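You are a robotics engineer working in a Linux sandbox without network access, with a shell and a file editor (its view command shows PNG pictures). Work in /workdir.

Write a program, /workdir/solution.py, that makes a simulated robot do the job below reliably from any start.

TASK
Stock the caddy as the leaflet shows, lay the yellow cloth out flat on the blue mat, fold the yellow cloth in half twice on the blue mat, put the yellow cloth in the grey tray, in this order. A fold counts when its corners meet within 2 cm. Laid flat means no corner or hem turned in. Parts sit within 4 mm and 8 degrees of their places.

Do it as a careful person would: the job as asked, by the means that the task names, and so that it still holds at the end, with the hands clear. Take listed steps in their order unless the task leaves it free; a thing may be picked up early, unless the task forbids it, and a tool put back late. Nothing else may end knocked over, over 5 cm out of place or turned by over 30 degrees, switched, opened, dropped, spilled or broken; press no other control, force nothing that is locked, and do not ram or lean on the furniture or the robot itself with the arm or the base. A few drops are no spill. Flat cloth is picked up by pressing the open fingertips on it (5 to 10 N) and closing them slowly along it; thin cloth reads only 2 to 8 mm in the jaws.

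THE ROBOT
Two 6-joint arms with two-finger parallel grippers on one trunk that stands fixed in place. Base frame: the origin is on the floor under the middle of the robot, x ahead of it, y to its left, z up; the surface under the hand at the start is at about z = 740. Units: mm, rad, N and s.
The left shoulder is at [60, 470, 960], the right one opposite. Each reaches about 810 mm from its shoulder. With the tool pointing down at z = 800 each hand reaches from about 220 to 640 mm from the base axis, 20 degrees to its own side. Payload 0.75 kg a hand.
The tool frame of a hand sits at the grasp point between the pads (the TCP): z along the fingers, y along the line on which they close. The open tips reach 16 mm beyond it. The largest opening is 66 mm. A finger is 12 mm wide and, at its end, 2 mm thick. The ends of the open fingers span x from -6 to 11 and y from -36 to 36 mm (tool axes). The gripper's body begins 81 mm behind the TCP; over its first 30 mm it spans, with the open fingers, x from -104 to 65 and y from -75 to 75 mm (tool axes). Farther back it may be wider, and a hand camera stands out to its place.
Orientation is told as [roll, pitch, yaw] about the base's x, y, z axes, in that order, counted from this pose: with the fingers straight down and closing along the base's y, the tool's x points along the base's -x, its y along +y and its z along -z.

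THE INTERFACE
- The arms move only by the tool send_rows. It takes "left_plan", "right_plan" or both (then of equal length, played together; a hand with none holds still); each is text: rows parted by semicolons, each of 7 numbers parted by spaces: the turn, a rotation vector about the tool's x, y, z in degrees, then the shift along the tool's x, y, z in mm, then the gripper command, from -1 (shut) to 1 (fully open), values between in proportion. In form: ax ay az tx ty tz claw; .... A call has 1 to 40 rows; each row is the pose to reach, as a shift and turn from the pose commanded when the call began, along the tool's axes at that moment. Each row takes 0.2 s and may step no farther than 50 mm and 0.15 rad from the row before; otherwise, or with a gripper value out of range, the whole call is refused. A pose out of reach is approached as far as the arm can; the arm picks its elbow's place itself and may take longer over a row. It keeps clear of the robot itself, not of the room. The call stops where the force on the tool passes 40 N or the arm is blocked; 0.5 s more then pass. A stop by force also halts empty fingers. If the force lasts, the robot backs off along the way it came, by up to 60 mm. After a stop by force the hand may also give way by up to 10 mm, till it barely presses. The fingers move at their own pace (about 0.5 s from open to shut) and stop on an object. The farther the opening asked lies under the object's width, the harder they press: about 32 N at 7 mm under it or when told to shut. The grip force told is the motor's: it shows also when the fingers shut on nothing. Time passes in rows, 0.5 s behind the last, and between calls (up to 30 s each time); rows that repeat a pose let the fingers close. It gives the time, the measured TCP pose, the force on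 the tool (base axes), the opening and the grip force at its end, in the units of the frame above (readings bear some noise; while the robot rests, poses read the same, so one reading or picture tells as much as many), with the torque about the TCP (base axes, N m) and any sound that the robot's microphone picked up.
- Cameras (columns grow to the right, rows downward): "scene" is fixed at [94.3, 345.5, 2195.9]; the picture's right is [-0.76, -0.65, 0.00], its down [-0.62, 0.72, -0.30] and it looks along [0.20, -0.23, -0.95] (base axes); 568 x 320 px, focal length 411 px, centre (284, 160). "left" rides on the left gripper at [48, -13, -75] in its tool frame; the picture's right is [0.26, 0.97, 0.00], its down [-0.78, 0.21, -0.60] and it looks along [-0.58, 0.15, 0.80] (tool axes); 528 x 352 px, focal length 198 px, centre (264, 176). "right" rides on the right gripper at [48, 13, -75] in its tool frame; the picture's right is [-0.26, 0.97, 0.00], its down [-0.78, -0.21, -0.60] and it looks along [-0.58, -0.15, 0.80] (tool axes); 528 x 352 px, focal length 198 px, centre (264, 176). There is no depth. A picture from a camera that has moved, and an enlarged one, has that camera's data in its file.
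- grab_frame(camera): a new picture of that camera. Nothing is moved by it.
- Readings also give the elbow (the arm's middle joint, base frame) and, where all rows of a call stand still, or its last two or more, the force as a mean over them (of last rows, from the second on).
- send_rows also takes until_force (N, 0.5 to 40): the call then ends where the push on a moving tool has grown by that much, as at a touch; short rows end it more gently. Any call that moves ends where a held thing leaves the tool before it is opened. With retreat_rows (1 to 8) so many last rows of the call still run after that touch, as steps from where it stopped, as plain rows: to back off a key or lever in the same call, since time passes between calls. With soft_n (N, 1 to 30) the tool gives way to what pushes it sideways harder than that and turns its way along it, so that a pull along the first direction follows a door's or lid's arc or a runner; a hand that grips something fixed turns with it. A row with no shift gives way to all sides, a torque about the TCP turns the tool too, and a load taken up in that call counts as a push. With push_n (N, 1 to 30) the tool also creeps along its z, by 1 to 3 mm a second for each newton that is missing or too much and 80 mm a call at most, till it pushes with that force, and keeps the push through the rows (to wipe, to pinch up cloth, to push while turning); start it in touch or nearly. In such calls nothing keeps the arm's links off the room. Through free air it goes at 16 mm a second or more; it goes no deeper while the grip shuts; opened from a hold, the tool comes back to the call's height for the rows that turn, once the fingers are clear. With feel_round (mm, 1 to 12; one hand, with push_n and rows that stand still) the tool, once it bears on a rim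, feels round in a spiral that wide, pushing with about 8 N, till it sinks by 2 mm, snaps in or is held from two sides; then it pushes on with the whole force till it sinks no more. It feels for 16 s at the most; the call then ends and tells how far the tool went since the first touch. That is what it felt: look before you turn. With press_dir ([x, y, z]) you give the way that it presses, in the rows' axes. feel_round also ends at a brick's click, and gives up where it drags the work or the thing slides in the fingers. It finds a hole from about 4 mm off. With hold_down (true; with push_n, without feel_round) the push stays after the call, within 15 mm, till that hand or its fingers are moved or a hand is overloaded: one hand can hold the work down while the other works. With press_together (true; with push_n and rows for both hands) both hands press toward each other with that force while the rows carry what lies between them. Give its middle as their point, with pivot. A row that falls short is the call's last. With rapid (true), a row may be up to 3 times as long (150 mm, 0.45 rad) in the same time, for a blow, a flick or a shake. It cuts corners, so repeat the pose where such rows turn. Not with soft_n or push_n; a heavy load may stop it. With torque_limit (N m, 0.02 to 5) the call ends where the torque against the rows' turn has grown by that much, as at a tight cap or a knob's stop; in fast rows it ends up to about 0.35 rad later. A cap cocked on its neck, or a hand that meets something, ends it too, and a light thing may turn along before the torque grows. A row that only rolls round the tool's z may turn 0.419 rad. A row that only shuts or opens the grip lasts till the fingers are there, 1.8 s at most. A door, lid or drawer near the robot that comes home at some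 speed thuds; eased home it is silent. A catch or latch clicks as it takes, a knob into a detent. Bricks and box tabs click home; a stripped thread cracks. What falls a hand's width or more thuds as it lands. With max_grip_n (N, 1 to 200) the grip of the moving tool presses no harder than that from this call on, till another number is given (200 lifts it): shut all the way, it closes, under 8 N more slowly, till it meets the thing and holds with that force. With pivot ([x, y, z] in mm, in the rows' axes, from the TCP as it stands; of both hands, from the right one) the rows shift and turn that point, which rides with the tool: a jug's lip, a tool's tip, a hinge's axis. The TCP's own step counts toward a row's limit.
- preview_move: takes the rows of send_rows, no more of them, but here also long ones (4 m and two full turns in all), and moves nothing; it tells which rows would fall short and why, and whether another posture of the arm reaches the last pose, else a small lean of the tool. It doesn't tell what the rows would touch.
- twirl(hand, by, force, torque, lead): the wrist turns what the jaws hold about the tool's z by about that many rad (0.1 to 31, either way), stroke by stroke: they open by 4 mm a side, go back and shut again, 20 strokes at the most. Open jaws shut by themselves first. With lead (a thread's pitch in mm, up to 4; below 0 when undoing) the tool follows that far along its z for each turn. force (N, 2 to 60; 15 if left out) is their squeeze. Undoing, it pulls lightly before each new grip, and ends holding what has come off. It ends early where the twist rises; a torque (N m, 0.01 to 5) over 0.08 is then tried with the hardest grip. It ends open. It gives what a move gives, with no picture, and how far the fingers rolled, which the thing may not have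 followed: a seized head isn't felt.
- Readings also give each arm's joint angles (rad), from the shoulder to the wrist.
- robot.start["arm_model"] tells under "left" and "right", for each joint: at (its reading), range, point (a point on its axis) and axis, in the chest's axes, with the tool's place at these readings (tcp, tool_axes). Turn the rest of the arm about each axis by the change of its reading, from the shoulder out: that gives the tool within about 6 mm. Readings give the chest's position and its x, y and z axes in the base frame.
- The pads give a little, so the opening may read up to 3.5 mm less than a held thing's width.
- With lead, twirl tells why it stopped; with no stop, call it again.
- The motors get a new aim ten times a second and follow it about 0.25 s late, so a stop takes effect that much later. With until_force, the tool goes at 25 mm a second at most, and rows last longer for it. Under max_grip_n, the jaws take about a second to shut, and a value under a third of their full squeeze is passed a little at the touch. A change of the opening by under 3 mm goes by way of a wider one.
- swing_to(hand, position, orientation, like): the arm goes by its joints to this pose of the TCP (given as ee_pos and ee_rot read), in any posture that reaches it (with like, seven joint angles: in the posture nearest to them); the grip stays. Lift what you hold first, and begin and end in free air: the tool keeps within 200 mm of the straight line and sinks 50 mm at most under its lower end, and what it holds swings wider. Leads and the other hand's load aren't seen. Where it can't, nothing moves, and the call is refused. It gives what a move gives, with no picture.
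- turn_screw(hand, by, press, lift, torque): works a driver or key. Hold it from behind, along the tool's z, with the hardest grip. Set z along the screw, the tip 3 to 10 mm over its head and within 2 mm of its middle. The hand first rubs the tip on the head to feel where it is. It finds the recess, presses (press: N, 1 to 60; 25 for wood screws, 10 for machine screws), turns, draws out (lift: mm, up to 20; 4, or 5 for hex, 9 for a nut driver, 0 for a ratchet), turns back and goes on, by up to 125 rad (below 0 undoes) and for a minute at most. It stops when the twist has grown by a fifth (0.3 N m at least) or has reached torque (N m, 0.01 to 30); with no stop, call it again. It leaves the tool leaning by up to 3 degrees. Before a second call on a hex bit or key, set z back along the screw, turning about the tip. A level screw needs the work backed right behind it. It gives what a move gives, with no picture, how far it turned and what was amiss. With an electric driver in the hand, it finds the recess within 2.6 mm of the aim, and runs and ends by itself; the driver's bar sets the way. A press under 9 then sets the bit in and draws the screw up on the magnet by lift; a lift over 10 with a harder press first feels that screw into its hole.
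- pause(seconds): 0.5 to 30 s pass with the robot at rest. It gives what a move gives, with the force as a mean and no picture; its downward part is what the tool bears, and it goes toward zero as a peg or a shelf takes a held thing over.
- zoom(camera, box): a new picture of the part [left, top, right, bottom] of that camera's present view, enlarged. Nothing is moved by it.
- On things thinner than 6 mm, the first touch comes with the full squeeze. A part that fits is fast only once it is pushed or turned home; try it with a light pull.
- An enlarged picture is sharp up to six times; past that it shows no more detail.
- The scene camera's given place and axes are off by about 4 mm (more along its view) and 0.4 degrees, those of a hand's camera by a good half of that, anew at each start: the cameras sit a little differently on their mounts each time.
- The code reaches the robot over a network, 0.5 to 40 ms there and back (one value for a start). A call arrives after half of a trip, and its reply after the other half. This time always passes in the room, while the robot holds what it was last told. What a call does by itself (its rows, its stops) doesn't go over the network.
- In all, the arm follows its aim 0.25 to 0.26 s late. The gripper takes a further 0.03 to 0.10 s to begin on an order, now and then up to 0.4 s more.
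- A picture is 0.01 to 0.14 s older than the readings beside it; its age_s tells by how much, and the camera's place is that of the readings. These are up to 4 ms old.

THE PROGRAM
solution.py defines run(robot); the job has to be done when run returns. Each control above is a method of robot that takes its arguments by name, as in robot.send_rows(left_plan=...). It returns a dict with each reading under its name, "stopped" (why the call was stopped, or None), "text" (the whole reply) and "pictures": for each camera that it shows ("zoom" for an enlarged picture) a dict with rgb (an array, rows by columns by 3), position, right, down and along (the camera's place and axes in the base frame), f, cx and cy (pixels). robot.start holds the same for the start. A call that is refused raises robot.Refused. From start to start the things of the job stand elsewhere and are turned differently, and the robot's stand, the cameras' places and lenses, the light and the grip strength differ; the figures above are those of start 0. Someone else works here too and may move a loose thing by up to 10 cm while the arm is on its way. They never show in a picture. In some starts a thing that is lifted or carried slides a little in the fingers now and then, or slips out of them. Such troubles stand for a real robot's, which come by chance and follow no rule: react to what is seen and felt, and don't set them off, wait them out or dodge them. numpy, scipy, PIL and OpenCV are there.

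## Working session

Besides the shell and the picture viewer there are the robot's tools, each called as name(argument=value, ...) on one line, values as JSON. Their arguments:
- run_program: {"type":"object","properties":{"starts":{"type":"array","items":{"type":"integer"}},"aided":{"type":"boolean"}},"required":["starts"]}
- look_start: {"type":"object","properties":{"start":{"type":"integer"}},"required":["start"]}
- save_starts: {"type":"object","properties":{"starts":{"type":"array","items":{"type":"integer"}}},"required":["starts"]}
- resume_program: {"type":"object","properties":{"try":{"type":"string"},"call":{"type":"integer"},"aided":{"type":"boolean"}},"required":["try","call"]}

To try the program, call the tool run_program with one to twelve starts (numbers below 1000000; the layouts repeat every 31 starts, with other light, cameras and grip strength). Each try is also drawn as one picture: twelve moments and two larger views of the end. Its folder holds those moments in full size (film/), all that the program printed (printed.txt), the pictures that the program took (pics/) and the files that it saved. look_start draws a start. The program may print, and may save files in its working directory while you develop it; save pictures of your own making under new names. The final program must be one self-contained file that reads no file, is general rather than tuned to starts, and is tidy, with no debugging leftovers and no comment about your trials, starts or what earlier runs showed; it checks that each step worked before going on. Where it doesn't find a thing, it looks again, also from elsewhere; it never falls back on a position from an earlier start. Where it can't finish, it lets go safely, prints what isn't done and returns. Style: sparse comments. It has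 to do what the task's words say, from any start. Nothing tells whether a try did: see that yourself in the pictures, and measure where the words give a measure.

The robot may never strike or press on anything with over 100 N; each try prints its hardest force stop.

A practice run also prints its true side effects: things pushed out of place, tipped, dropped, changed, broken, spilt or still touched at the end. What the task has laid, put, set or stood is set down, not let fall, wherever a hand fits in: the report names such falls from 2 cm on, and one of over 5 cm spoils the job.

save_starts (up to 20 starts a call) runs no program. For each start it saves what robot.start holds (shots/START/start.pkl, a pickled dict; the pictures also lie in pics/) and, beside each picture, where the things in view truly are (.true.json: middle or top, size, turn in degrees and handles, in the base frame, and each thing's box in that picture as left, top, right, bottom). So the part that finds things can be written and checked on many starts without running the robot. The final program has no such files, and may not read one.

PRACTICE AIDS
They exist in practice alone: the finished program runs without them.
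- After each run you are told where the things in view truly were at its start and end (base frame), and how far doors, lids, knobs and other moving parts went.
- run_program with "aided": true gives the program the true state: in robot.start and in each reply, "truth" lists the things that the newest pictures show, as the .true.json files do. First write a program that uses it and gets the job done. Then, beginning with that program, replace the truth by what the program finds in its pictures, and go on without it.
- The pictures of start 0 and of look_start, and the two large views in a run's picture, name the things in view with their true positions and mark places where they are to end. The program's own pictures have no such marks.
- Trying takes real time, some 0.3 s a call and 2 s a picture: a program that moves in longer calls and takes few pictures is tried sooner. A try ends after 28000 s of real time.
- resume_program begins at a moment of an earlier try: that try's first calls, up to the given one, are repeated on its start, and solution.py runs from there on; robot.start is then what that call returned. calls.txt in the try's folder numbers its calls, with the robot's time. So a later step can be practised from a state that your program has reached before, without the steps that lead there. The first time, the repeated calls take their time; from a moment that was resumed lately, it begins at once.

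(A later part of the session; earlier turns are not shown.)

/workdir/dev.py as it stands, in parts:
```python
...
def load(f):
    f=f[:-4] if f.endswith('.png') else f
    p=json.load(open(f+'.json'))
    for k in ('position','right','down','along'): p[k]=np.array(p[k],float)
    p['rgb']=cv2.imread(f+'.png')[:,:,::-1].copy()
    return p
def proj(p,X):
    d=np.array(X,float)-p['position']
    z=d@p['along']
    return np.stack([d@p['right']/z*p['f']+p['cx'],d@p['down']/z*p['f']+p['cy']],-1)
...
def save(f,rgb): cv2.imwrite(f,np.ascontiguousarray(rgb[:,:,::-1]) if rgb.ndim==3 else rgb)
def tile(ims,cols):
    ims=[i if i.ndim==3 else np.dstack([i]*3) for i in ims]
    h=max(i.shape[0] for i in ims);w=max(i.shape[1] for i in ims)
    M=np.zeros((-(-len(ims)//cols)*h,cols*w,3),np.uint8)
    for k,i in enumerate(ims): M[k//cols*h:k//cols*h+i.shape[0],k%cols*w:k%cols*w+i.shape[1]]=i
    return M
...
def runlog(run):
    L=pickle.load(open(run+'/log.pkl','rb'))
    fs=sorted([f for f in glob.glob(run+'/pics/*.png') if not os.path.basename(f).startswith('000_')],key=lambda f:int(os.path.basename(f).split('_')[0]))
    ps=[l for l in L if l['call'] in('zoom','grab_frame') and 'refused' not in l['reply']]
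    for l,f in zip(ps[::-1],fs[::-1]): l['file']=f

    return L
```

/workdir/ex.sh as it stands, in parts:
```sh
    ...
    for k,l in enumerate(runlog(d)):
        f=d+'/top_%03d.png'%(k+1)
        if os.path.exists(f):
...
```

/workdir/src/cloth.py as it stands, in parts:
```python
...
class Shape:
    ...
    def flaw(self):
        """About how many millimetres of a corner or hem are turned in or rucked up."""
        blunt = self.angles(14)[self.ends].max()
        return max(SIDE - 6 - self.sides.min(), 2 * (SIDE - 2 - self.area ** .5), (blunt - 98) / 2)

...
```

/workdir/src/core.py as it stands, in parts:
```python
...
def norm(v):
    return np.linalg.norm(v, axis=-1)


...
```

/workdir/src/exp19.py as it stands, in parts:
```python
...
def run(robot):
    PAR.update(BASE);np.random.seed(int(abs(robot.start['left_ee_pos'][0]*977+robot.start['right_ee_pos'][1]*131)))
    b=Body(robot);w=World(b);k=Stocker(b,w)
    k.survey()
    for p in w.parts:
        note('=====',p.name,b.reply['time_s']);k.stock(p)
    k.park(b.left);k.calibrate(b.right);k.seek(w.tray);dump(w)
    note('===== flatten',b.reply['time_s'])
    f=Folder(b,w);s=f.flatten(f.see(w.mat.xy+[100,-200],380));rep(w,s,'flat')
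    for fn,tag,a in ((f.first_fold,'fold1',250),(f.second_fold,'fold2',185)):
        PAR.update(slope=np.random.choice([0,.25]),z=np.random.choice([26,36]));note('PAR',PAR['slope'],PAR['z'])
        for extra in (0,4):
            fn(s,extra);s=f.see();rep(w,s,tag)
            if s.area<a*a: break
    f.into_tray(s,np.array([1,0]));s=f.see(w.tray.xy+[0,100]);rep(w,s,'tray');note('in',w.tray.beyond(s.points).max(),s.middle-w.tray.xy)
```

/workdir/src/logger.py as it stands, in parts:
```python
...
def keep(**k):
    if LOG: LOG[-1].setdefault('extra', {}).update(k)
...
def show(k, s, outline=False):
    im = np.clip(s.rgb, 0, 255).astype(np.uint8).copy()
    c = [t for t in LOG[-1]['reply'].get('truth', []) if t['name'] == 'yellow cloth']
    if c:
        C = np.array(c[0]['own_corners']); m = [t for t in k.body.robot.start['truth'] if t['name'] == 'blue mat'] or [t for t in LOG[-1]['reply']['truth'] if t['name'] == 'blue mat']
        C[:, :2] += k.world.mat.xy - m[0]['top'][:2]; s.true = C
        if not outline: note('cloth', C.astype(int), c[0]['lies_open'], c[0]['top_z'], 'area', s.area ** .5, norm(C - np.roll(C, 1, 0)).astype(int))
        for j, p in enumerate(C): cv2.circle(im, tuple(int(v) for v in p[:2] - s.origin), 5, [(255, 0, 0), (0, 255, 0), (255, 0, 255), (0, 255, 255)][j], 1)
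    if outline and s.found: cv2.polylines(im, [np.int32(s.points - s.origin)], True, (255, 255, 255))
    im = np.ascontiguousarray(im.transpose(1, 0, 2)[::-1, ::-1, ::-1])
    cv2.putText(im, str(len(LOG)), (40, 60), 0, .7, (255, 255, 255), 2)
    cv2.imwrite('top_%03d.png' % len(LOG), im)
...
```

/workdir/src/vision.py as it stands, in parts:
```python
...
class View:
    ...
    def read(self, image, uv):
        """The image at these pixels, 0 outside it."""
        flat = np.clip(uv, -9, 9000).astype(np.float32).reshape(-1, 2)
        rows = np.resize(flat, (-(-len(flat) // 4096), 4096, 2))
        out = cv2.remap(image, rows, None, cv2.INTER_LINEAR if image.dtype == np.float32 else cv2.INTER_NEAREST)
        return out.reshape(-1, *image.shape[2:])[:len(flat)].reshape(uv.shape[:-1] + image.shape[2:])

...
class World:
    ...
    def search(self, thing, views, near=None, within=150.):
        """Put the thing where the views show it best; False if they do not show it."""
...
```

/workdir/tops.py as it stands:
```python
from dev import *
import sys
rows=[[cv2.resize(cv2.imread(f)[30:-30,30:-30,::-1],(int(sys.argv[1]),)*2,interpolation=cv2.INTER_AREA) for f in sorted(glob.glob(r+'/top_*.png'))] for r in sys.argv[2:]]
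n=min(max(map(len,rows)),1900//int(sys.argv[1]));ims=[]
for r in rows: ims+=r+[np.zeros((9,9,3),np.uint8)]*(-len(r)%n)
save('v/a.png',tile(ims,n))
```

run_program(starts=[62,63,64,65,66,67,68,69,70,71], aided=true)

```text
start 62: the program ran to its end; ended at 649 s after 393 calls; force stops 1, the hardest at 40 N; side effects: none; picture: runs/076_start62/film.png
truly, at the start (base frame, mm): cleaning caddy middle [337.0, 392.0, 757.0], turned -90.0 degrees; alcohol dispenser middle [497.0, 369.0, 789.0], turned 37.0 degrees; flux remover can middle [498.0, 217.0, 804.0], turned -12.0 degrees; lacquer bottle middle [482.0, 449.0, 786.0], turned 27.0 degrees; swab tube middle [571.0, 330.0, 792.0], turned 67.0 degrees; flux bottle middle [430.0, 539.0, 790.0], turned 180.0 degrees; solder tube middle [517.0, 121.0, 782.0], turned 8.0 degrees; yellow cloth middle [602.0, -264.0, 756.0], its own corners [[558.0, -303.0, 741.0], [620.0, -352.0, 751.0], [721.0, -196.0, 741.0], [554.0, -226.0, 747.0]], 27% lying open; blue mat top [425.0, 60.0, 742.0], turned -90.0 degrees; clean tray top [358.0, -275.0, 744.0], turned -90.0 degrees; grey tray middle [358.0, -275.0, 750.0], turned -90.0 degrees
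truly, at the end (base frame, mm): cleaning caddy middle [337.0, 392.0, 757.0], turned -90.0 degrees; alcohol dispenser middle [363.0, 452.0, 794.0], turned 76.0 degrees; flux remover can middle [366.0, 384.0, 807.0], turned -48.0 degrees; lacquer bottle middle [365.0, 326.0, 791.0], turned 110.0 degrees; swab tube middle [301.0, 452.0, 797.0], turned 76.0 degrees; flux bottle middle [303.0, 385.0, 795.0], turned 165.0 degrees; solder tube middle [303.0, 326.0, 785.0], turned 44.0 degrees; yellow cloth middle [392.0, 12.0, 744.0], its own corners [[252.0, -134.0, 748.0], [520.0, -105.0, 766.0], [523.0, 157.0, 743.0], [256.0, 147.0, 749.0]], 95% lying open; blue mat top [425.0, 60.0, 742.0], turned -90.0 degrees; clean tray top [358.0, -276.0, 744.0], turned -90.0 degrees; grey tray middle [358.0, -276.0, 750.0], turned -90.0 degrees
<run_path>.Failed: the cloth could not be laid flat

start 63: the program ran to its end; ended at 684 s after 424 calls; force stops 0; side effects: none; picture: runs/076_start63/film.png
truly, at the start (base frame, mm): cleaning caddy middle [369.0, 323.0, 757.0], turned -94.0 degrees; alcohol dispenser middle [740.0, 273.0, 789.0], turned 45.0 degrees; flux remover can middle [587.0, 228.0, 802.0], turned 25.0 degrees; lacquer bottle middle [573.0, 460.0, 786.0], turned -50.0 degrees; swab tube middle [653.0, 276.0, 792.0], turned 6.0 degrees; flux bottle middle [327.0, 96.0, 792.0], turned 149.0 degrees; solder tube middle [531.0, 203.0, 780.0], turned 97.0 degrees; yellow cloth middle [639.0, -377.0, 756.0], its own corners [[586.0, -391.0, 740.0], [625.0, -458.0, 751.0], [759.0, -335.0, 741.0], [601.0, -328.0, 741.0]], 28% lying open; blue mat top [475.0, -40.0, 742.0], turned -90.0 degrees; clean tray top [408.0, -375.0, 744.0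], turned -90.0 degrees; grey tray middle [408.0, -375.0, 750.0], turned -90.0 degrees
truly, at the end (base frame, mm): cleaning caddy middle [370.0, 323.0, 757.0], turned -94.0 degrees; alcohol dispenser middle [400.0, 382.0, 794.0], turned -13.0 degrees; flux remover can middle [398.0, 314.0, 807.0], turned -20.0 degrees; lacquer bottle middle [394.0, 255.0, 791.0], turned 40.0 degrees; swab tube middle [337.0, 386.0, 797.0], turned 22.0 degrees; flux bottle middle [335.0, 318.0, 795.0], turned -156.0 degrees; solder tube middle [330.0, 260.0, 785.0], turned 119.0 degrees; yellow cloth middle [455.0, -3.0, 744.0], its own corners [[580.0, -144.0, 743.0], [324.0, -123.0, 743.0], [321.0, 145.0, 745.0], [580.0, 133.0, 745.0]], 93% lying open; blue mat top [475.0, -40.0, 742.0], turned -90.0 degrees; clean tray top [408.0, -375.0, 744.0], turned -90.0 degrees; grey tray middle [408.0, -375.0, 750.0], turned -90.0 degrees
<run_path>.Failed: the cloth could not be laid flat

start 64: the program ran to its end; ended at 200 s after 176 calls; force stops 0; side effects: none; picture: runs/076_start64/film.png
truly, at the start (base frame, mm): cleaning caddy middle [329.0, 331.0, 757.0], turned 68.0 degrees; alcohol dispenser middle [696.0, 247.0, 789.0], turned 134.0 degrees; flux remover can middle [594.0, 375.0, 802.0], turned 178.0 degrees; lacquer bottle middle [501.0, 251.0, 786.0], turned 137.0 degrees; swab tube middle [398.0, 54.0, 794.0], turned 54.0 degrees; flux bottle middle [547.0, 146.0, 790.0], turned -110.0 degrees; solder tube middle [556.0, -46.0, 782.0], turned -19.0 degrees; yellow cloth middle [630.0, -455.0, 755.0], its own corners [[589.0, -497.0, 740.0], [644.0, -541.0, 755.0], [694.0, -354.0, 741.0], [585.0, -426.0, 741.0]], 25% lying open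; blue mat top [425.0, -90.0, 742.0], turned -90.0 degrees; clean tray top [358.0, -425.0, 744.0], turned -90.0 degrees; grey tray middle [358.0, -425.0, 750.0], turned -90.0 degrees
truly, at the end (base frame, mm): cleaning caddy middle [329.0, 331.0, 757.0], turned 68.0 degrees; alcohol dispenser middle [283.0, 285.0, 794.0], turned 39.0 degrees; flux remover can middle [307.0, 349.0, 807.0], turned 102.0 degrees; lacquer bottle middle [330.0, 402.0, 791.0], turned 60.0 degrees; swab tube middle [340.0, 261.0, 797.0], turned 69.0 degrees; flux bottle middle [364.0, 325.0, 795.0], turned -106.0 degrees; solder tube middle [556.0, -46.0, 782.0], turned -19.0 degrees; yellow cloth middle [630.0, -455.0, 755.0], its own corners [[589.0, -497.0, 740.0], [644.0, -541.0, 755.0], [694.0, -354.0, 741.0], [585.0, -426.0, 741.0]], 25% lying open; blue mat top [425.0, -90.0, 742.0], turned -90.0 degrees; clean tray top [358.0, -425.0, 744.0], turned -90.0 degrees; grey tray middle [358.0, -425.0, 750.0], turned -90.0 degrees
<run_path>.Failed: the hand cannot get at the solder tube

start 65: the program ran to its end; ended at 552 s after 368 calls; force stops 0; side effects: none; picture: runs/076_start65/film.png
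truly, at the start (base frame, mm): cleaning caddy middle [363.0, 351.0, 757.0], turned -80.0 degrees; alcohol dispenser middle [622.0, 277.0, 789.0], turned -150.0 degrees; flux remover can middle [510.0, 383.0, 802.0], turned -119.0 degrees; lacquer bottle middle [603.0, 381.0, 786.0], turned 161.0 degrees; swab tube middle [482.0, 142.0, 794.0], turned 99.0 degrees; flux bottle middle [541.0, 144.0, 792.0], turned -13.0 degrees; solder tube middle [509.0, 77.0, 782.0], turned 125.0 degrees; yellow cloth middle [604.0, -382.0, 755.0], its own corners [[565.0, -408.0, 741.0], [613.0, -458.0, 752.0], [699.0, -316.0, 741.0], [566.0, -328.0, 741.0]], 25% lying open; blue mat top [425.0, 10.0, 742.0], turned -90.0 degrees; clean tray top [358.0, -325.0, 744.0], turned -90.0 degrees; grey tray middle [358.0, -325.0, 750.0], turned -90.0 degrees
truly, at the end (base frame, mm): cleaning caddy middle [364.0, 351.0, 757.0], turned -80.0 degrees; alcohol dispenser middle [380.0, 414.0, 794.0], turned -141.0 degrees; flux remover can middle [393.0, 349.0, 807.0], turned -158.0 degrees; lacquer bottle middle [402.0, 290.0, 791.0], turned -97.0 degrees; swab tube middle [318.0, 404.0, 797.0], turned 122.0 degrees; flux bottle middle [331.0, 337.0, 795.0], turned 25.0 degrees; solder tube middle [342.0, 280.0, 785.0], turned 163.0 degrees; yellow cloth middle [354.0, -343.0, 749.0], its own corners [[280.0, -286.0, 752.0], [268.0, -286.0, 747.0], [276.0, -281.0, 751.0], [312.0, -278.0, 751.0]], 28% lying open; blue mat top [425.0, 10.0, 742.0], turned -90.0 degrees; clean tray top [358.0, -325.0, 744.0], turned -90.0 degrees; grey tray middle [358.0, -325.0, 750.0], turned -90.0 degrees

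start 66: the program ran to its end; ended at 644 s after 380 calls; force stops 0; side effects: none; picture: runs/076_start66/film.png
truly, at the start (base frame, mm): cleaning caddy middle [374.0, 337.0, 757.0], turned 165.0 degrees; alcohol dispenser middle [565.0, 371.0, 789.0], turned 138.0 degrees; flux remover can middle [499.0, 73.0, 804.0], turned -145.0 degrees; lacquer bottle middle [665.0, 427.0, 786.0], turned 6.0 degrees; swab tube middle [592.0, 122.0, 794.0], turned 33.0 degrees; flux bottle middle [512.0, 468.0, 790.0], turned 99.0 degrees; solder tube middle [377.0, 516.0, 780.0], turned 145.0 degrees; yellow cloth middle [623.0, -309.0, 756.0], its own corners [[560.0, -326.0, 740.0], [611.0, -393.0, 744.0], [731.0, -256.0, 741.0], [582.0, -265.0, 744.0]], 27% lying open; blue mat top [425.0, 10.0, 742.0], turned -90.0 degrees; clean tray top [358.0, -325.0, 744.0], turned -90.0 degrees; grey tray middle [358.0, -325.0, 750.0], turned -90.0 degrees
truly, at the end (base frame, mm): cleaning caddy middle [375.0, 336.0, 757.0], turned 165.0 degrees; alcohol dispenser middle [427.0, 295.0, 794.0], turned 123.0 degrees; flux remover can middle [361.0, 312.0, 807.0], turned -130.0 degrees; lacquer bottle middle [303.0, 325.0, 791.0], turned -6.0 degrees; swab tube middle [443.0, 356.0, 797.0], turned -11.0 degrees; flux bottle middle [378.0, 372.0, 795.0], turned -8.0 degrees; solder tube middle [321.0, 387.0, 785.0], turned 43.0 degrees; yellow cloth middle [389.0, -13.0, 743.0], its own corners [[525.0, -155.0, 745.0], [251.0, -155.0, 743.0], [252.0, 127.0, 743.0], [521.0, 118.0, 743.0]], 100% lying open; blue mat top [425.0, 10.0, 742.0], turned -90.0 degrees; clean tray top [358.0, -325.0, 744.0], turned -90.0 degrees; grey tray middle [358.0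, -325.0, 750.0], turned -90.0 degrees
<run_path>.Failed: the cloth could not be laid flat

start 67: the program ran to its end; ended at 626 s after 373 calls; force stops 0; side effects: none; picture: runs/076_start67/film.png
truly, at the start (base frame, mm): cleaning caddy middle [367.0, 436.0, 757.0], turned 53.0 degrees; alcohol dispenser middle [705.0, 297.0, 789.0], turned 32.0 degrees; flux remover can middle [502.0, 52.0, 804.0], turned 62.0 degrees; lacquer bottle middle [544.0, 485.0, 786.0], turned -158.0 degrees; swab tube middle [477.0, 256.0, 792.0], turned -101.0 degrees; flux bottle middle [316.0, 139.0, 792.0], turned 50.0 degrees; solder tube middle [364.0, 266.0, 780.0], turned 18.0 degrees; yellow cloth middle [591.0, -340.0, 755.0], its own corners [[544.0, -354.0, 741.0], [600.0, -426.0, 754.0], [704.0, -302.0, 741.0], [555.0, -282.0, 741.0]], 26% lying open; blue mat top [425.0, 10.0, 742.0], turned -90.0 degrees; clean tray top [358.0, -325.0, 744.0], turned -90.0 degrees; grey tray middle [358.0, -325.0, 750.0], turned -90.0 degrees
truly, at the end (base frame, mm): cleaning caddy middle [368.0, 436.0, 757.0], turned 53.0 degrees; alcohol dispenser middle [311.0, 403.0, 794.0], turned -42.0 degrees; lacquer bottle middle [386.0, 505.0, 791.0], turned 90.0 degrees; swab tube middle [361.0, 366.0, 797.0], turned -93.0 degrees; flux bottle middle [399.0, 420.0, 795.0], turned 79.0 degrees; yellow cloth middle [393.0, 11.0, 743.0], its own corners [[269.0, 168.0, 743.0], [271.0, -88.0, 743.0], [518.0, -144.0, 746.0], [531.0, 135.0, 743.0]], 98% lying open; blue mat top [425.0, 10.0, 742.0], turned -90.0 degrees; clean tray top [357.0, -327.0, 744.0], turned -90.0 degrees; grey tray middle [357.0, -327.0, 750.0], turned -90.0 degrees
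<run_path>.Failed: the cloth could not be laid flat

start 68: the program ran to its end; ended at 639 s after 391 calls; force stops 1, the hardest at 44 N; side effects: none; picture: runs/076_start68/film.png
truly, at the start (base frame, mm): cleaning caddy middle [384.0, 315.0, 757.0], turned 178.0 degrees; alcohol dispenser middle [609.0, 276.0, 789.0], turned 121.0 degrees; flux remover can middle [727.0, 336.0, 802.0], turned -114.0 degrees; lacquer bottle middle [476.0, 53.0, 788.0], turned 116.0 degrees; swab tube middle [520.0, 231.0, 792.0], turned 147.0 degrees; flux bottle middle [282.0, 458.0, 790.0], turned -61.0 degrees; solder tube middle [268.0, 64.0, 782.0], turned -11.0 degrees; yellow cloth middle [624.0, -412.0, 756.0], its own corners [[578.0, -443.0, 741.0], [622.0, -503.0, 754.0], [723.0, -363.0, 741.0], [593.0, -348.0, 741.0]], 31% lying open; blue mat top [425.0, -40.0, 742.0], turned -90.0 degrees; clean tray top [358.0, -375.0, 744.0], turned -90.0 degrees; grey tray middle [358.0, -375.0, 750.0], turned -90.0 degrees
truly, at the end (base frame, mm): cleaning caddy middle [384.0, 315.0, 757.0], turned 178.0 degrees; alcohol dispenser middle [444.0, 286.0, 794.0], turned 115.0 degrees; flux remover can middle [375.0, 287.0, 807.0], turned -72.0 degrees; lacquer bottle middle [317.0, 290.0, 791.0], turned 156.0 degrees; swab tube middle [446.0, 349.0, 797.0], turned 97.0 degrees; flux bottle middle [379.0, 350.0, 795.0], turned 26.0 degrees; solder tube middle [320.0, 353.0, 785.0], turned 41.0 degrees; yellow cloth middle [355.0, -381.0, 749.0], its own corners [[321.0, -317.0, 747.0], [290.0, -336.0, 760.0], [310.0, -307.0, 745.0], [304.0, -303.0, 762.0]], 26% lying open; blue mat top [425.0, -40.0, 742.0], turned -90.0 degrees; clean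 tray top [358.0, -375.0, 744.0], turned -90.0 degrees

start 69: the program ran to its end; ended at 676 s after 410 calls; force stops 0; side effects: none; picture: runs/076_start69/film.png
truly, at the start (base frame, mm): cleaning caddy middle [359.0, 316.0, 757.0], turned -87.0 degrees; alcohol dispenser middle [547.0, 471.0, 789.0], turned -64.0 degrees; flux remover can middle [554.0, 378.0, 802.0], turned -152.0 degrees; lacquer bottle middle [420.0, 73.0, 788.0], turned 95.0 degrees; swab tube middle [459.0, 458.0, 792.0], turned 124.0 degrees; flux bottle middle [657.0, 245.0, 790.0], turned -150.0 degrees; solder tube middle [531.0, 150.0, 782.0], turned 100.0 degrees; yellow cloth middle [631.0, -414.0, 756.0], its own corners [[585.0, -442.0, 741.0], [670.0, -465.0, 741.0], [722.0, -345.0, 741.0], [572.0, -383.0, 743.0]], 27% lying open; blue mat top [475.0, -40.0, 742.0], turned -90.0 degrees; clean tray top [408.0, -375.0, 744.0], turned -90.0 degrees; grey tray middle [408.0, -375.0, 750.0], turned -90.0 degrees
truly, at the end (base frame, mm): cleaning caddy middle [359.0, 316.0, 757.0], turned -87.0 degrees; alcohol dispenser middle [383.0, 377.0, 794.0], turned -126.0 degrees; flux remover can middle [388.0, 309.0, 807.0], turned 162.0 degrees; lacquer bottle middle [389.0, 250.0, 791.0], turned -131.0 degrees; swab tube middle [320.0, 374.0, 797.0], turned 99.0 degrees; flux bottle middle [325.0, 307.0, 795.0], turned -88.0 degrees; solder tube middle [328.0, 247.0, 785.0], turned 140.0 degrees; yellow cloth middle [440.0, -14.0, 743.0], its own corners [[304.0, 131.0, 745.0], [304.0, -142.0, 755.0], [576.0, -157.0, 743.0], [577.0, 124.0, 743.0]], 99% lying open; blue mat top [475.0, -40.0, 742.0], turned -90.0 degrees; clean tray top [408.0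, -375.0, 744.0], turned -90.0 degrees; grey tray middle [408.0, -375.0, 750.0], turned -90.0 degrees
<run_path>.Failed: the cloth could not be laid flat

start 70: the program ran to its end; ended at 543 s after 369 calls; force stops 0; side effects: none; picture: runs/076_start70/film.png
truly, at the start (base frame, mm): cleaning caddy middle [336.0, 476.0, 757.0], turned 92.0 degrees; alcohol dispenser middle [316.0, 318.0, 789.0], turned -122.0 degrees; flux remover can middle [595.0, 546.0, 802.0], turned 164.0 degrees; lacquer bottle middle [344.0, 171.0, 788.0], turned -24.0 degrees; swab tube middle [516.0, 437.0, 792.0], turned 65.0 degrees; flux bottle middle [462.0, 361.0, 790.0], turned 146.0 degrees; solder tube middle [607.0, 359.0, 780.0], turned -56.0 degrees; yellow cloth middle [603.0, -288.0, 756.0], its own corners [[571.0, -327.0, 741.0], [630.0, -373.0, 752.0], [687.0, -198.0, 741.0], [543.0, -255.0, 741.0]], 27% lying open; blue mat top [425.0, 60.0, 742.0], turned -90.0 degrees; clean tray top [358.0, -275.0, 744.0], turned -90.0 degrees; grey tray middle [358.0, -275.0, 750.0], turned -90.0 degrees
truly, at the end (base frame, mm): cleaning caddy middle [336.0, 476.0, 757.0], turned 92.0 degrees; alcohol dispenser middle [313.0, 414.0, 794.0], turned -104.0 degrees; flux remover can middle [308.0, 481.0, 807.0], turned 98.0 degrees; lacquer bottle middle [305.0, 540.0, 791.0], turned -66.0 degrees; swab tube middle [376.0, 417.0, 797.0], turned 60.0 degrees; yellow cloth middle [359.0, -292.0, 748.0], its own corners [[303.0, -222.0, 752.0], [287.0, -225.0, 746.0], [296.0, -214.0, 745.0], [326.0, -211.0, 747.0]], 26% lying open; blue mat top [425.0, 60.0, 742.0], turned -90.0 degrees; clean tray top [356.0, -277.0, 744.0], turned -90.0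 degrees; grey tray middle [356.0, -277.0, 750.0], turned -90.0 degrees

start 71: the program ran to its end; ended at 638 s after 379 calls; force stops 0; side effects: none; picture: runs/076_start71/film.png
truly, at the start (base frame, mm): cleaning caddy middle [401.0, 291.0, 757.0], turned -92.0 degrees; alcohol dispenser middle [396.0, 68.0, 791.0], turned 51.0 degrees; flux remover can middle [572.0, 153.0, 804.0], turned -66.0 degrees; lacquer bottle middle [513.0, 280.0, 786.0], turned -71.0 degrees; swab tube middle [672.0, 216.0, 792.0], turned -172.0 degrees; flux bottle middle [628.0, 372.0, 790.0], turned 51.0 degrees; solder tube middle [305.0, 337.0, 780.0], turned -164.0 degrees; yellow cloth middle [645.0, -401.0, 755.0], its own corners [[603.0, -435.0, 741.0], [652.0, -484.0, 757.0], [743.0, -327.0, 741.0], [595.0, -361.0, 741.0]], 28% lying open; blue mat top [475.0, -40.0, 742.0], turned -90.0 degrees; clean tray top [408.0, -375.0, 744.0], turned -90.0 degrees; grey tray middle [408.0, -375.0, 750.0], turned -90.0 degrees
truly, at the end (base frame, mm): cleaning caddy middle [402.0, 291.0, 757.0], turned -92.0 degrees; alcohol dispenser middle [431.0, 349.0, 794.0], turned 82.0 degrees; flux remover can middle [430.0, 284.0, 807.0], turned -107.0 degrees; lacquer bottle middle [428.0, 223.0, 791.0], turned -7.0 degrees; swab tube middle [368.0, 353.0, 797.0], turned -126.0 degrees; flux bottle middle [367.0, 286.0, 795.0], turned 59.0 degrees; solder tube middle [365.0, 226.0, 785.0], turned -174.0 degrees; yellow cloth middle [438.0, -38.0, 744.0], its own corners [[571.0, -184.0, 743.0], [565.0, 83.0, 763.0], [301.0, 108.0, 745.0], [303.0, -171.0, 744.0]], 97% lying open; blue mat top [475.0, -40.0, 742.0], turned -90.0 degrees; clean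 tray top [408.0, -375.0, 744.0], turned -90.0 degrees; grey tray middle [408.0, -375.0, 750.0], turned -90.0 degrees
<run_path>.Failed: the cloth could not be laid flat
```

```bash
cd /workdir
python3 tops.py 158 runs/076_start{62,63,66,67,69,71}; cat > fl.py <<'P'
import sys,re,glob
for d in sorted(sum([glob.glob('runs/'+a+'*') for a in sys.argv[1:]],[])):
    out=[];act='';op=''
    for l in open(d+'/notes.txt'):
        w=l.split()
        if len(w)<2: continue
        if w[1]=='cloth': op=l.split(']] ')[1].split()[0][-3:]
        if w[1]=='DO': act=w[2][0]
        if w[1]=='shake' and w[2]=='1': act=act.upper()
        if w[1] in('MISSED','PUT'): act+='!'+w[1][0]
        if w[1]=='flaw':
            s,a=[[float(v) for v in x.split()] for x in re.findall(r'\[([^\]]*)\]',l)[1:3]]
            out.append(act+op+('(%d,%d,%d)'%(min(s),max(a),float(l.split('over ')[1].split()[0])) if float(w[2])<60 else ''));act=''
    print(d[-2:],' '.join(out))
P
python3 fl.py 076
```

```text
62 .27 T.29 !M.30 c.41 C.42 h.90(245,138,-24) H.90(242,132,-3) H.88(240,144,-25) H.94(256,126,-22) H.96(263,128,-14) H.95(258,130,-20)
63 .28 t.28 C.57 H.92(243,125,-25) H.96(263,143,-21) H.96(258,139,-14) H.97(259,150,-29) H.99(252,146,-19) H.97(260,134,-31) H.94(264,139,-10) H.95(263,139,-17)
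64 
65 .25 T.32 c.40 C.54 H.88(240,155,-20) h.97(272,113,-21) H.98(273,107,-27)
66 .27 T.40 C.58 h.94(259,135,-21) H.95(265,136,-23) H.98(269,140,-22) h.97(258,140,-25) H.97(264,127,-22) H.96(255,137,-28) H.99(260,130,-23) H.97(258,139,-24)
67 .26 T.39 !M.42 H.81 h.85(215,151,-29) H.90(228,155,-30) H.97(240,148,-9) h.97(265,169,-20) H.97(253,116,1) H.98(252,143,-31) h.98(250,139,-27)
68 .31 T.39 H.85 h.90(254,124,-28) h.96(260,120,-29) H.97(267,128,-22) H.98(272,130,-20) h.96(268,134,-12) H.99(271,124,-21)
69 .27 t.31 C.53 h.94(267,127,-3) H.97(263,141,-6) H.97(260,136,-24) H.97(263,136,-20) H.97(260,131,-26) H.98(264,132,-13) H.98(266,136,-27) H.98(258,142,-18)
70 .27 T.32 C.54 h.90(261,115,-18) H.97(265,118,-20) H.97(270,118,7) H.94(265,113,-17)
71 .28 T.42 H.47 H.91(244,106,1) H.94(247,118,-22) H.97(270,115,-26) h.98(257,142,-20) H.98(257,146,-29) h.98(263,161,-20) H.96(259,148,-27) H.98(261,145,-20)
```

View /workdir/v/a.png

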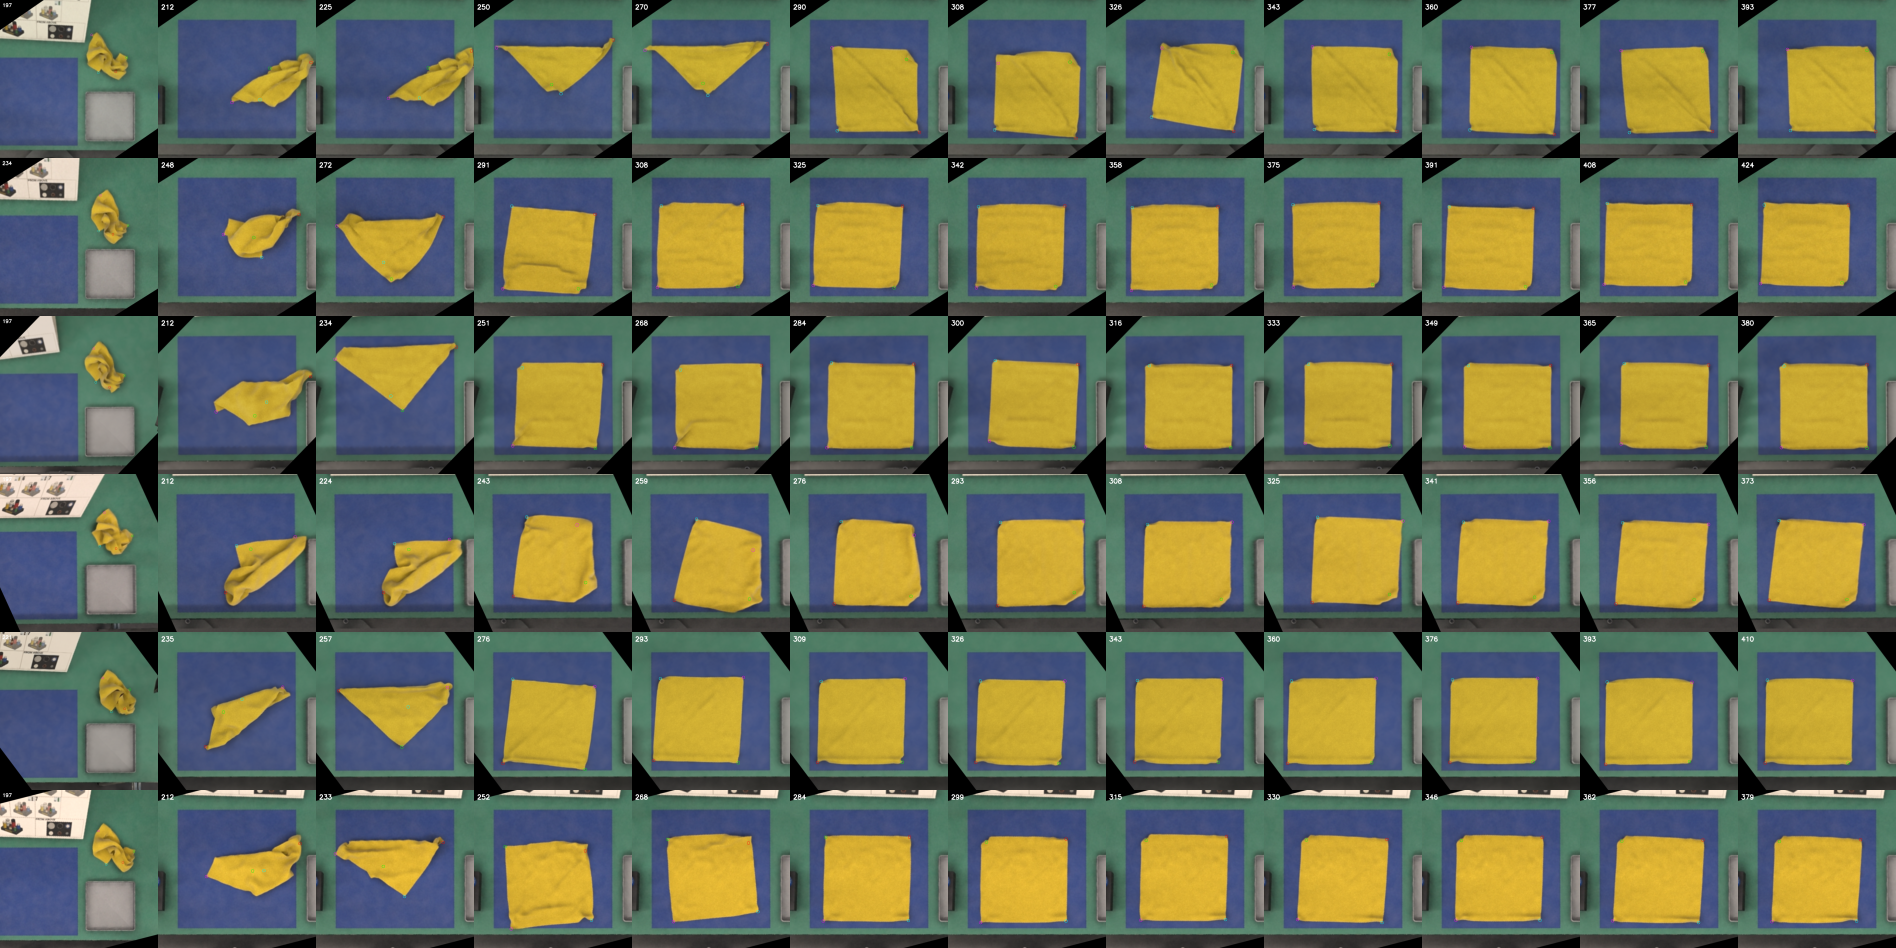

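```bash
cd /workdir && cat > cc.py <<'P'
# cc.py run:first:last ... crops of the cloth corners in hand pictures
from dev import *
import sys
ims=[]
for a in sys.argv[1:]:
    r,i,j=a.split(':');L=runlog(glob.glob('runs/'+r+'*')[0])
    for k,l in enumerate(L):
        if int(i)<=k<=int(j) and 'file' in l and l['args']['camera']!='scene':
            p=load(l['file']);c=[t for t in l['reply']['truth'] if 'cloth' in t['name']]
            if not c: continue
            C=np.array(c[0]['own_corners']);X=C[np.linalg.norm(C-p['position'],axis=1).argmin()]
            u,v=proj(p,X);s=p['f']*42/((X-p['position'])@p['along'])
            im=cv2.resize(cv2.getRectSubPix(p['rgb'],(int(2*s),)*2,(float(u),float(v))),(190,190),interpolation=cv2.INTER_CUBIC)
            cv2.circle(im,(95,95),3,(255,0,0));cv2.putText(im,'%s:%d z%d'%(r[-2:],k+1,X[2]-742),(3,14),0,.5,(255,255,255),1);ims.append(im)
save('v/a.png',tile(ims,10))
P
python3 cc.py 076_start66:250:325 076_start69:275:350 076_start71:266:340 076_start63:306:385
```

```text
(no output)
```

View /workdir/v/a.png

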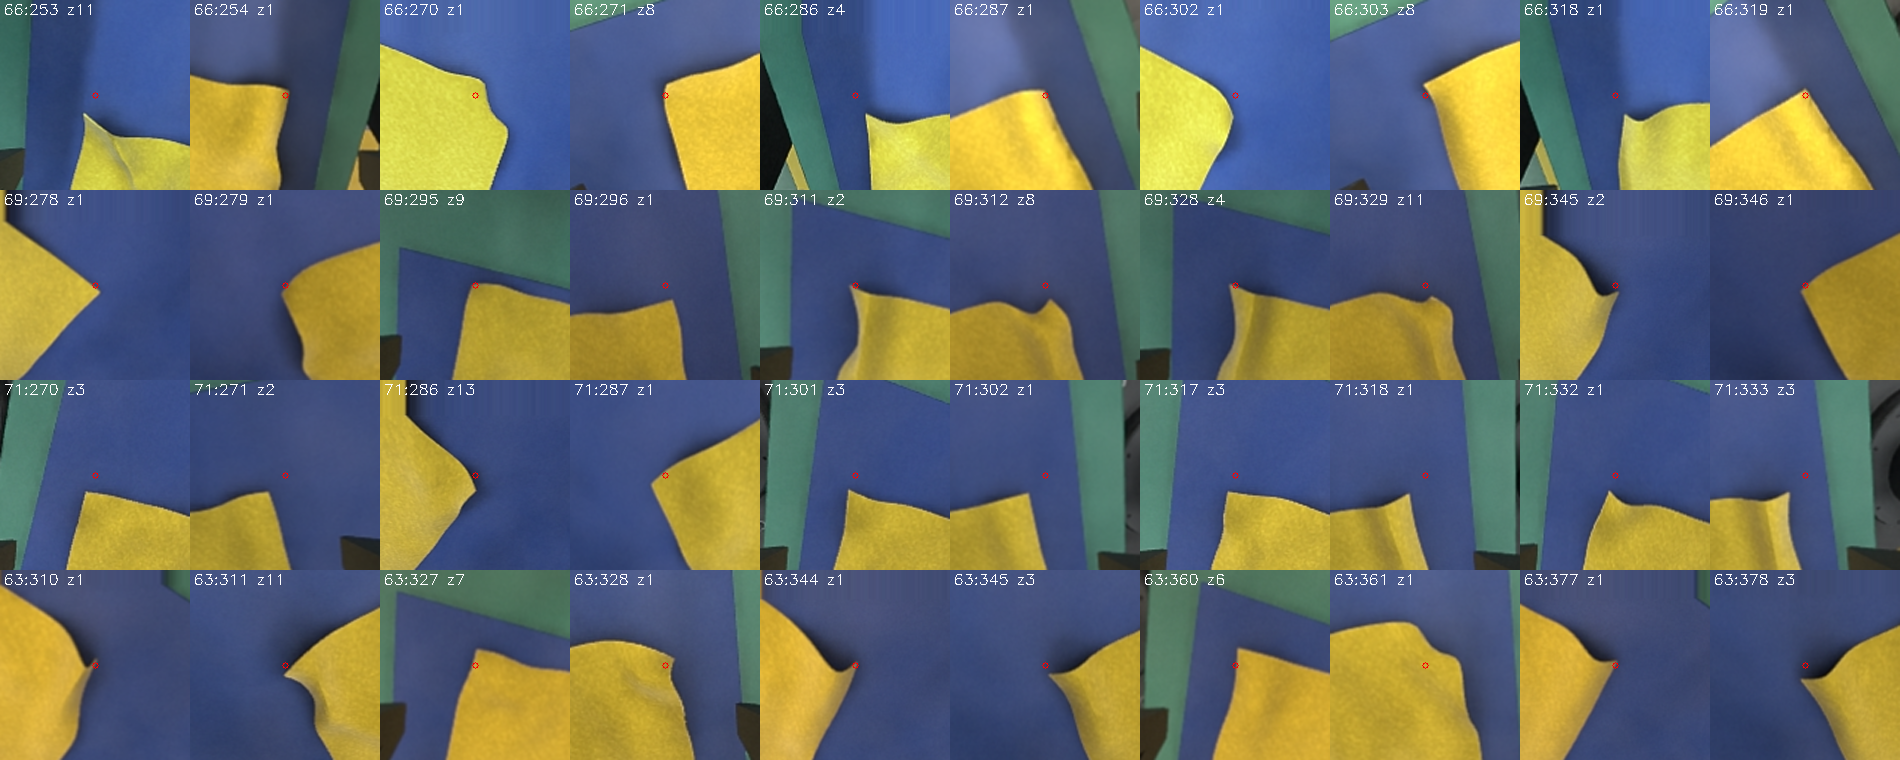

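```bash
cd /workdir
cat > fd.py <<'P'
# fd.py runs : fold digest + pictures
from dev import *
import sys,re
rows=[]
for d in sorted(sum([glob.glob('runs/'+a+'*') for a in sys.argv[1:]],[])):
    N=open(d+'/notes.txt').read().split('\n');k=[i for i,l in enumerate(N) if '===== flat ' in l]
    if not k: continue
    print('##',d[-2:]);first=int(N[k[0]].split(']')[0][1:]);order=None;keep=[first];last=''
    for l in N[k[0]:]:
        w=l.split()
        if len(w)<2: continue
        if w[1] in('up','hang','mid','end') and 'C [' in l:
            T,C=[np.array(eval(x)) for x in l.split('tips ')[1].split(' C ')]
            if len(T)<2: continue
            one=np.linalg.norm(T[0]-T[1])>170
            if w[1]=='up' and one:
                a,b=[np.linalg.norm(C-t,axis=1).argmin() for t in T];order=[a,b,(a+2)%4,(b+2)%4]
            if order is None: continue
            T1,T2,B2,B1=C[order]
            if w[1]=='mid' and last=='mid': continue
            if one and w[1]=='end': print(' end1 T1-tip',T1-T[0],'T2-tip',T2-T[1],'tip-B',T[0]-B1,T[1]-B2);E=T
            if not one: print(' ',w[1],*(('T1-tip',T1-T[1],'B1-tip',B1-T[1]) if w[1] in('up','end') else ('T2-B2',T2-B2,'B2-tip',B2-T[1])),end='\n' if w[1] in('hang','end') else '');E=T
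            if w[1]=='mid' and not one: keep.append(int(w[0][1:-1])+3)
            last=w[1]
        if w[1]=='cloth': C=np.array([[int(v) for v in x.split()] for x in re.findall(r'\[([^\[\]]*)\]',l)[1:5]]);top=l.split(']] ')[1].split()[:2]
        if w[1] in('PAR','MISSED','PUT','STOPPED','gaps','in'): print(' ',' '.join(w[1:])[:60],end='')
        if w[1]=='=====' and w[2] in('fold1','fold2','tray') and order:
            T1,T2,B2,B1=C[order];keep.append(int(w[0][1:-1]))
            print(' >>',w[2],'T1-B1',T1-B1,'T2-B2',T2-B2,*(() if w[2]=='fold1' else ('B1-B2',B1-B2,'max',int(max(np.linalg.norm(C-np.roll(C,1,0),axis=1))))),*top,re.search(r'sides \[[^\]]*\]',l)[0].replace('.',''))
    ims=[]
    for n in keep:
        f=d+'/top_%03d.png'%n
        if not os.path.exists(f): continue
        t=cv2.imread(f)[:,:,::-1]
        m=(t[...,0].astype(int)-t[...,2]>90);y,x=[int(np.clip(np.median(c),h,len(t)-h)) for c,h in zip(np.nonzero(m),(155,155))]
        ims.append(cv2.resize(t[y-155:y+155,x-155:x+155],(190,190),interpolation=cv2.INTER_AREA));cv2.putText(ims[-1],d[-2:]+':%d'%n,(3,16),0,.5,(255,255,255),1)
    rows+=ims+[np.zeros((9,9,3),np.uint8)]*(-len(ims)%5)
save('v/a.png',tile(rows,10))
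P
python3 fd.py 076; tail -12 runs/076_start64/notes.txt | head -5; grep -n "solder" runs/076_start64/notes.txt
```

```text
## 65
  PAR 0.25 26 end1 T1-tip [-20   2   5] T2-tip [5 3 2] tip-B [26 23 19] [-5 27 10]
 >> fold1 T1-B1 [ 10 -20  -2] T2-B2 [ 4 10  6] 0.51 758.00 sides [283 142 268 139]
  PAR 0.25 36  up T1-tip [ -1 -23  27] B1-tip [-14   7  -1]  gaps [3.6, 1.4]  hang T2-B2 [  6 -10   1] B2-tip [  -6    6 -258]
  mid T2-B2 [ 7 -4  6] B2-tip [-153  -36  -92]  end T1-tip [  5 -26  23] B1-tip [-12   6   5]
 >> fold2 T1-B1 [ -3 -26   9] T2-B2 [ 7 -5  4] B1-B2 [-4 30 -5] max 30 0.27 771.00 sides [120 143 134 142]
 >> tray T1-B1 [-32  -8   1] T2-B2 [-8 -5 -4] B1-B2 [36  3  0] max 36 0.28 773.00 sides [161 134 141 120]
  in -12.02 [ -1.44 -16.04]## 68
  PAR 0.00 36  STOPPED None end1 T1-tip [ 5  4 14] T2-tip [11  5 15] tip-B [20  7 30] [ 7  8 31]
 >> fold1 T1-B1 [ 18 -19  21] T2-B2 [ 20 -18  23] 0.46 769.00 sides [286 125 283 111]
  PAR 0.00 26  STOPPED stopped in row 2 (left hand): the force on the tool   up T1-tip [ 10 -21  28] B1-tip [0 0 0]  gaps [8.2, 3.1]  hang T2-B2 [36  2 -7] B2-tip [ -15  -18 -247]
  mid T2-B2 [  7   8 -17] B2-tip [-125  -57  -99]  end T1-tip [ 12 -20  28] B1-tip [ 0  0 -1]
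 >> fold2 T1-B1 [ 15 -17  27] T2-B2 [  9  10 -15] B1-B2 [  7  21 -12] max 35 0.27 772.00 sides [129 133 128 151]
 >> tray T1-B1 [-31 -19  13] T2-B2 [  6  -4 -17] B1-B2 [ 17 -14 -15] max 38 0.26 766.00 sides [131 133 143 133]
  in -25.75 [-1.29 -8.79]## 70
  PAR 0.00 36 end1 T1-tip [-13   0  19] T2-tip [16 10  3] tip-B [21 21 20] [-11  34  20]
 >> fold1 T1-B1 [ 17 -14   7] T2-B2 [10 18 -8] 0.52 759.00 sides [286 139 261 137]
  PAR 0.25 36  up T1-tip [  6 -18  21] B1-tip [ 0  1 -2]  gaps [2.0, 2.3]  hang T2-B2 [ 0 -2  0] B2-tip [   6    0 -260]
  mid T2-B2 [14 -8  4] B2-tip [-156  -23 -102]  end T1-tip [  9 -20  18] B1-tip [-1  2 -1]
 >> fold2 T1-B1 [  3 -15  16] T2-B2 [13 -8  2] B1-B2 [-2 29  0] max 29 0.27 762.00 sides [129 143 138 139]
 >> tray T1-B1 [-23 -11   5] T2-B2 [ -9 -11   1] B1-B2 [30  3  2] max 30 0.26 766.00 sides [149 139 136 128]
  in -8.19 [ -0.34 -17.09]                                           ~~~~~~~^^^
  File "solution.py", line 1226, in stock
    if (part.holder or self.pick(part)) and self.insert(part) and self.sits(part):
                       ~~~~~~~~~^^^^^^
  File "solution.py", line 1075, in pick
57:[19] search solder tube [557. -49.] 0.00 0.88 66
58:[19] fit solder tube left 110 / 110 rms 0.34 y 0.39 d [-1.21  0.16 -0.04 -0.01  0.01 -0.  ]
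59:[19] fit solder tube scene 105 / 105 rms 0.36 y 0.98 d [ 0.21  0.02  0.01 -0.01 -0.    0.  ]
60:[19] fit solder tube left 64 / 64 rms 0.12 y 0.77 d [ 0.2  -0.31 -0.01 -0.01  0.   -0.  ]
61:[19] fit solder tube left 106 / 109 rms 0.36 y 0.75 d [ 0.11  0.03  0.02 -0.   -0.    0.  ]
62:[19] fit solder tube left 107 / 110 rms 0.33 y 0.76 d [ 0.01  0.12  0.05 -0.   -0.    0.  ]
63:[19] fit solder tube left 107 / 112 rms 0.41 y 0.87 d [ 0.05  0.09  0.02  0.    0.   -0.  ]
64:[19] fit solder tube scene 105 / 105 rms 0.26 y 0.82 d [ 0.05  0.03 -0.   -0.   -0.    0.  ]
67:[22] GONE solder tube
68:[22] search solder tube [557. -46.] 0.00 0.05 5
93:[49] GONE solder tube
94:[49] search solder tube [557. -46.] 0.00 0.09 6
119:[76] GONE solder tube
120:[76] search solder tube [554. -49.] 0.00 0.05 5
127:[85] GONE solder tube
128:[85] search solder tube [569. -67.] 0.00 0.13 17
177:[139] GONE solder tube
178:[139] search solder tube [557. -43.] 0.00 0.05 5
216:[176] ===== solder tube 199.80
217:[176] best solder tube -inf
233:<run_path>.Failed: the hand cannot get at the solder tube
```

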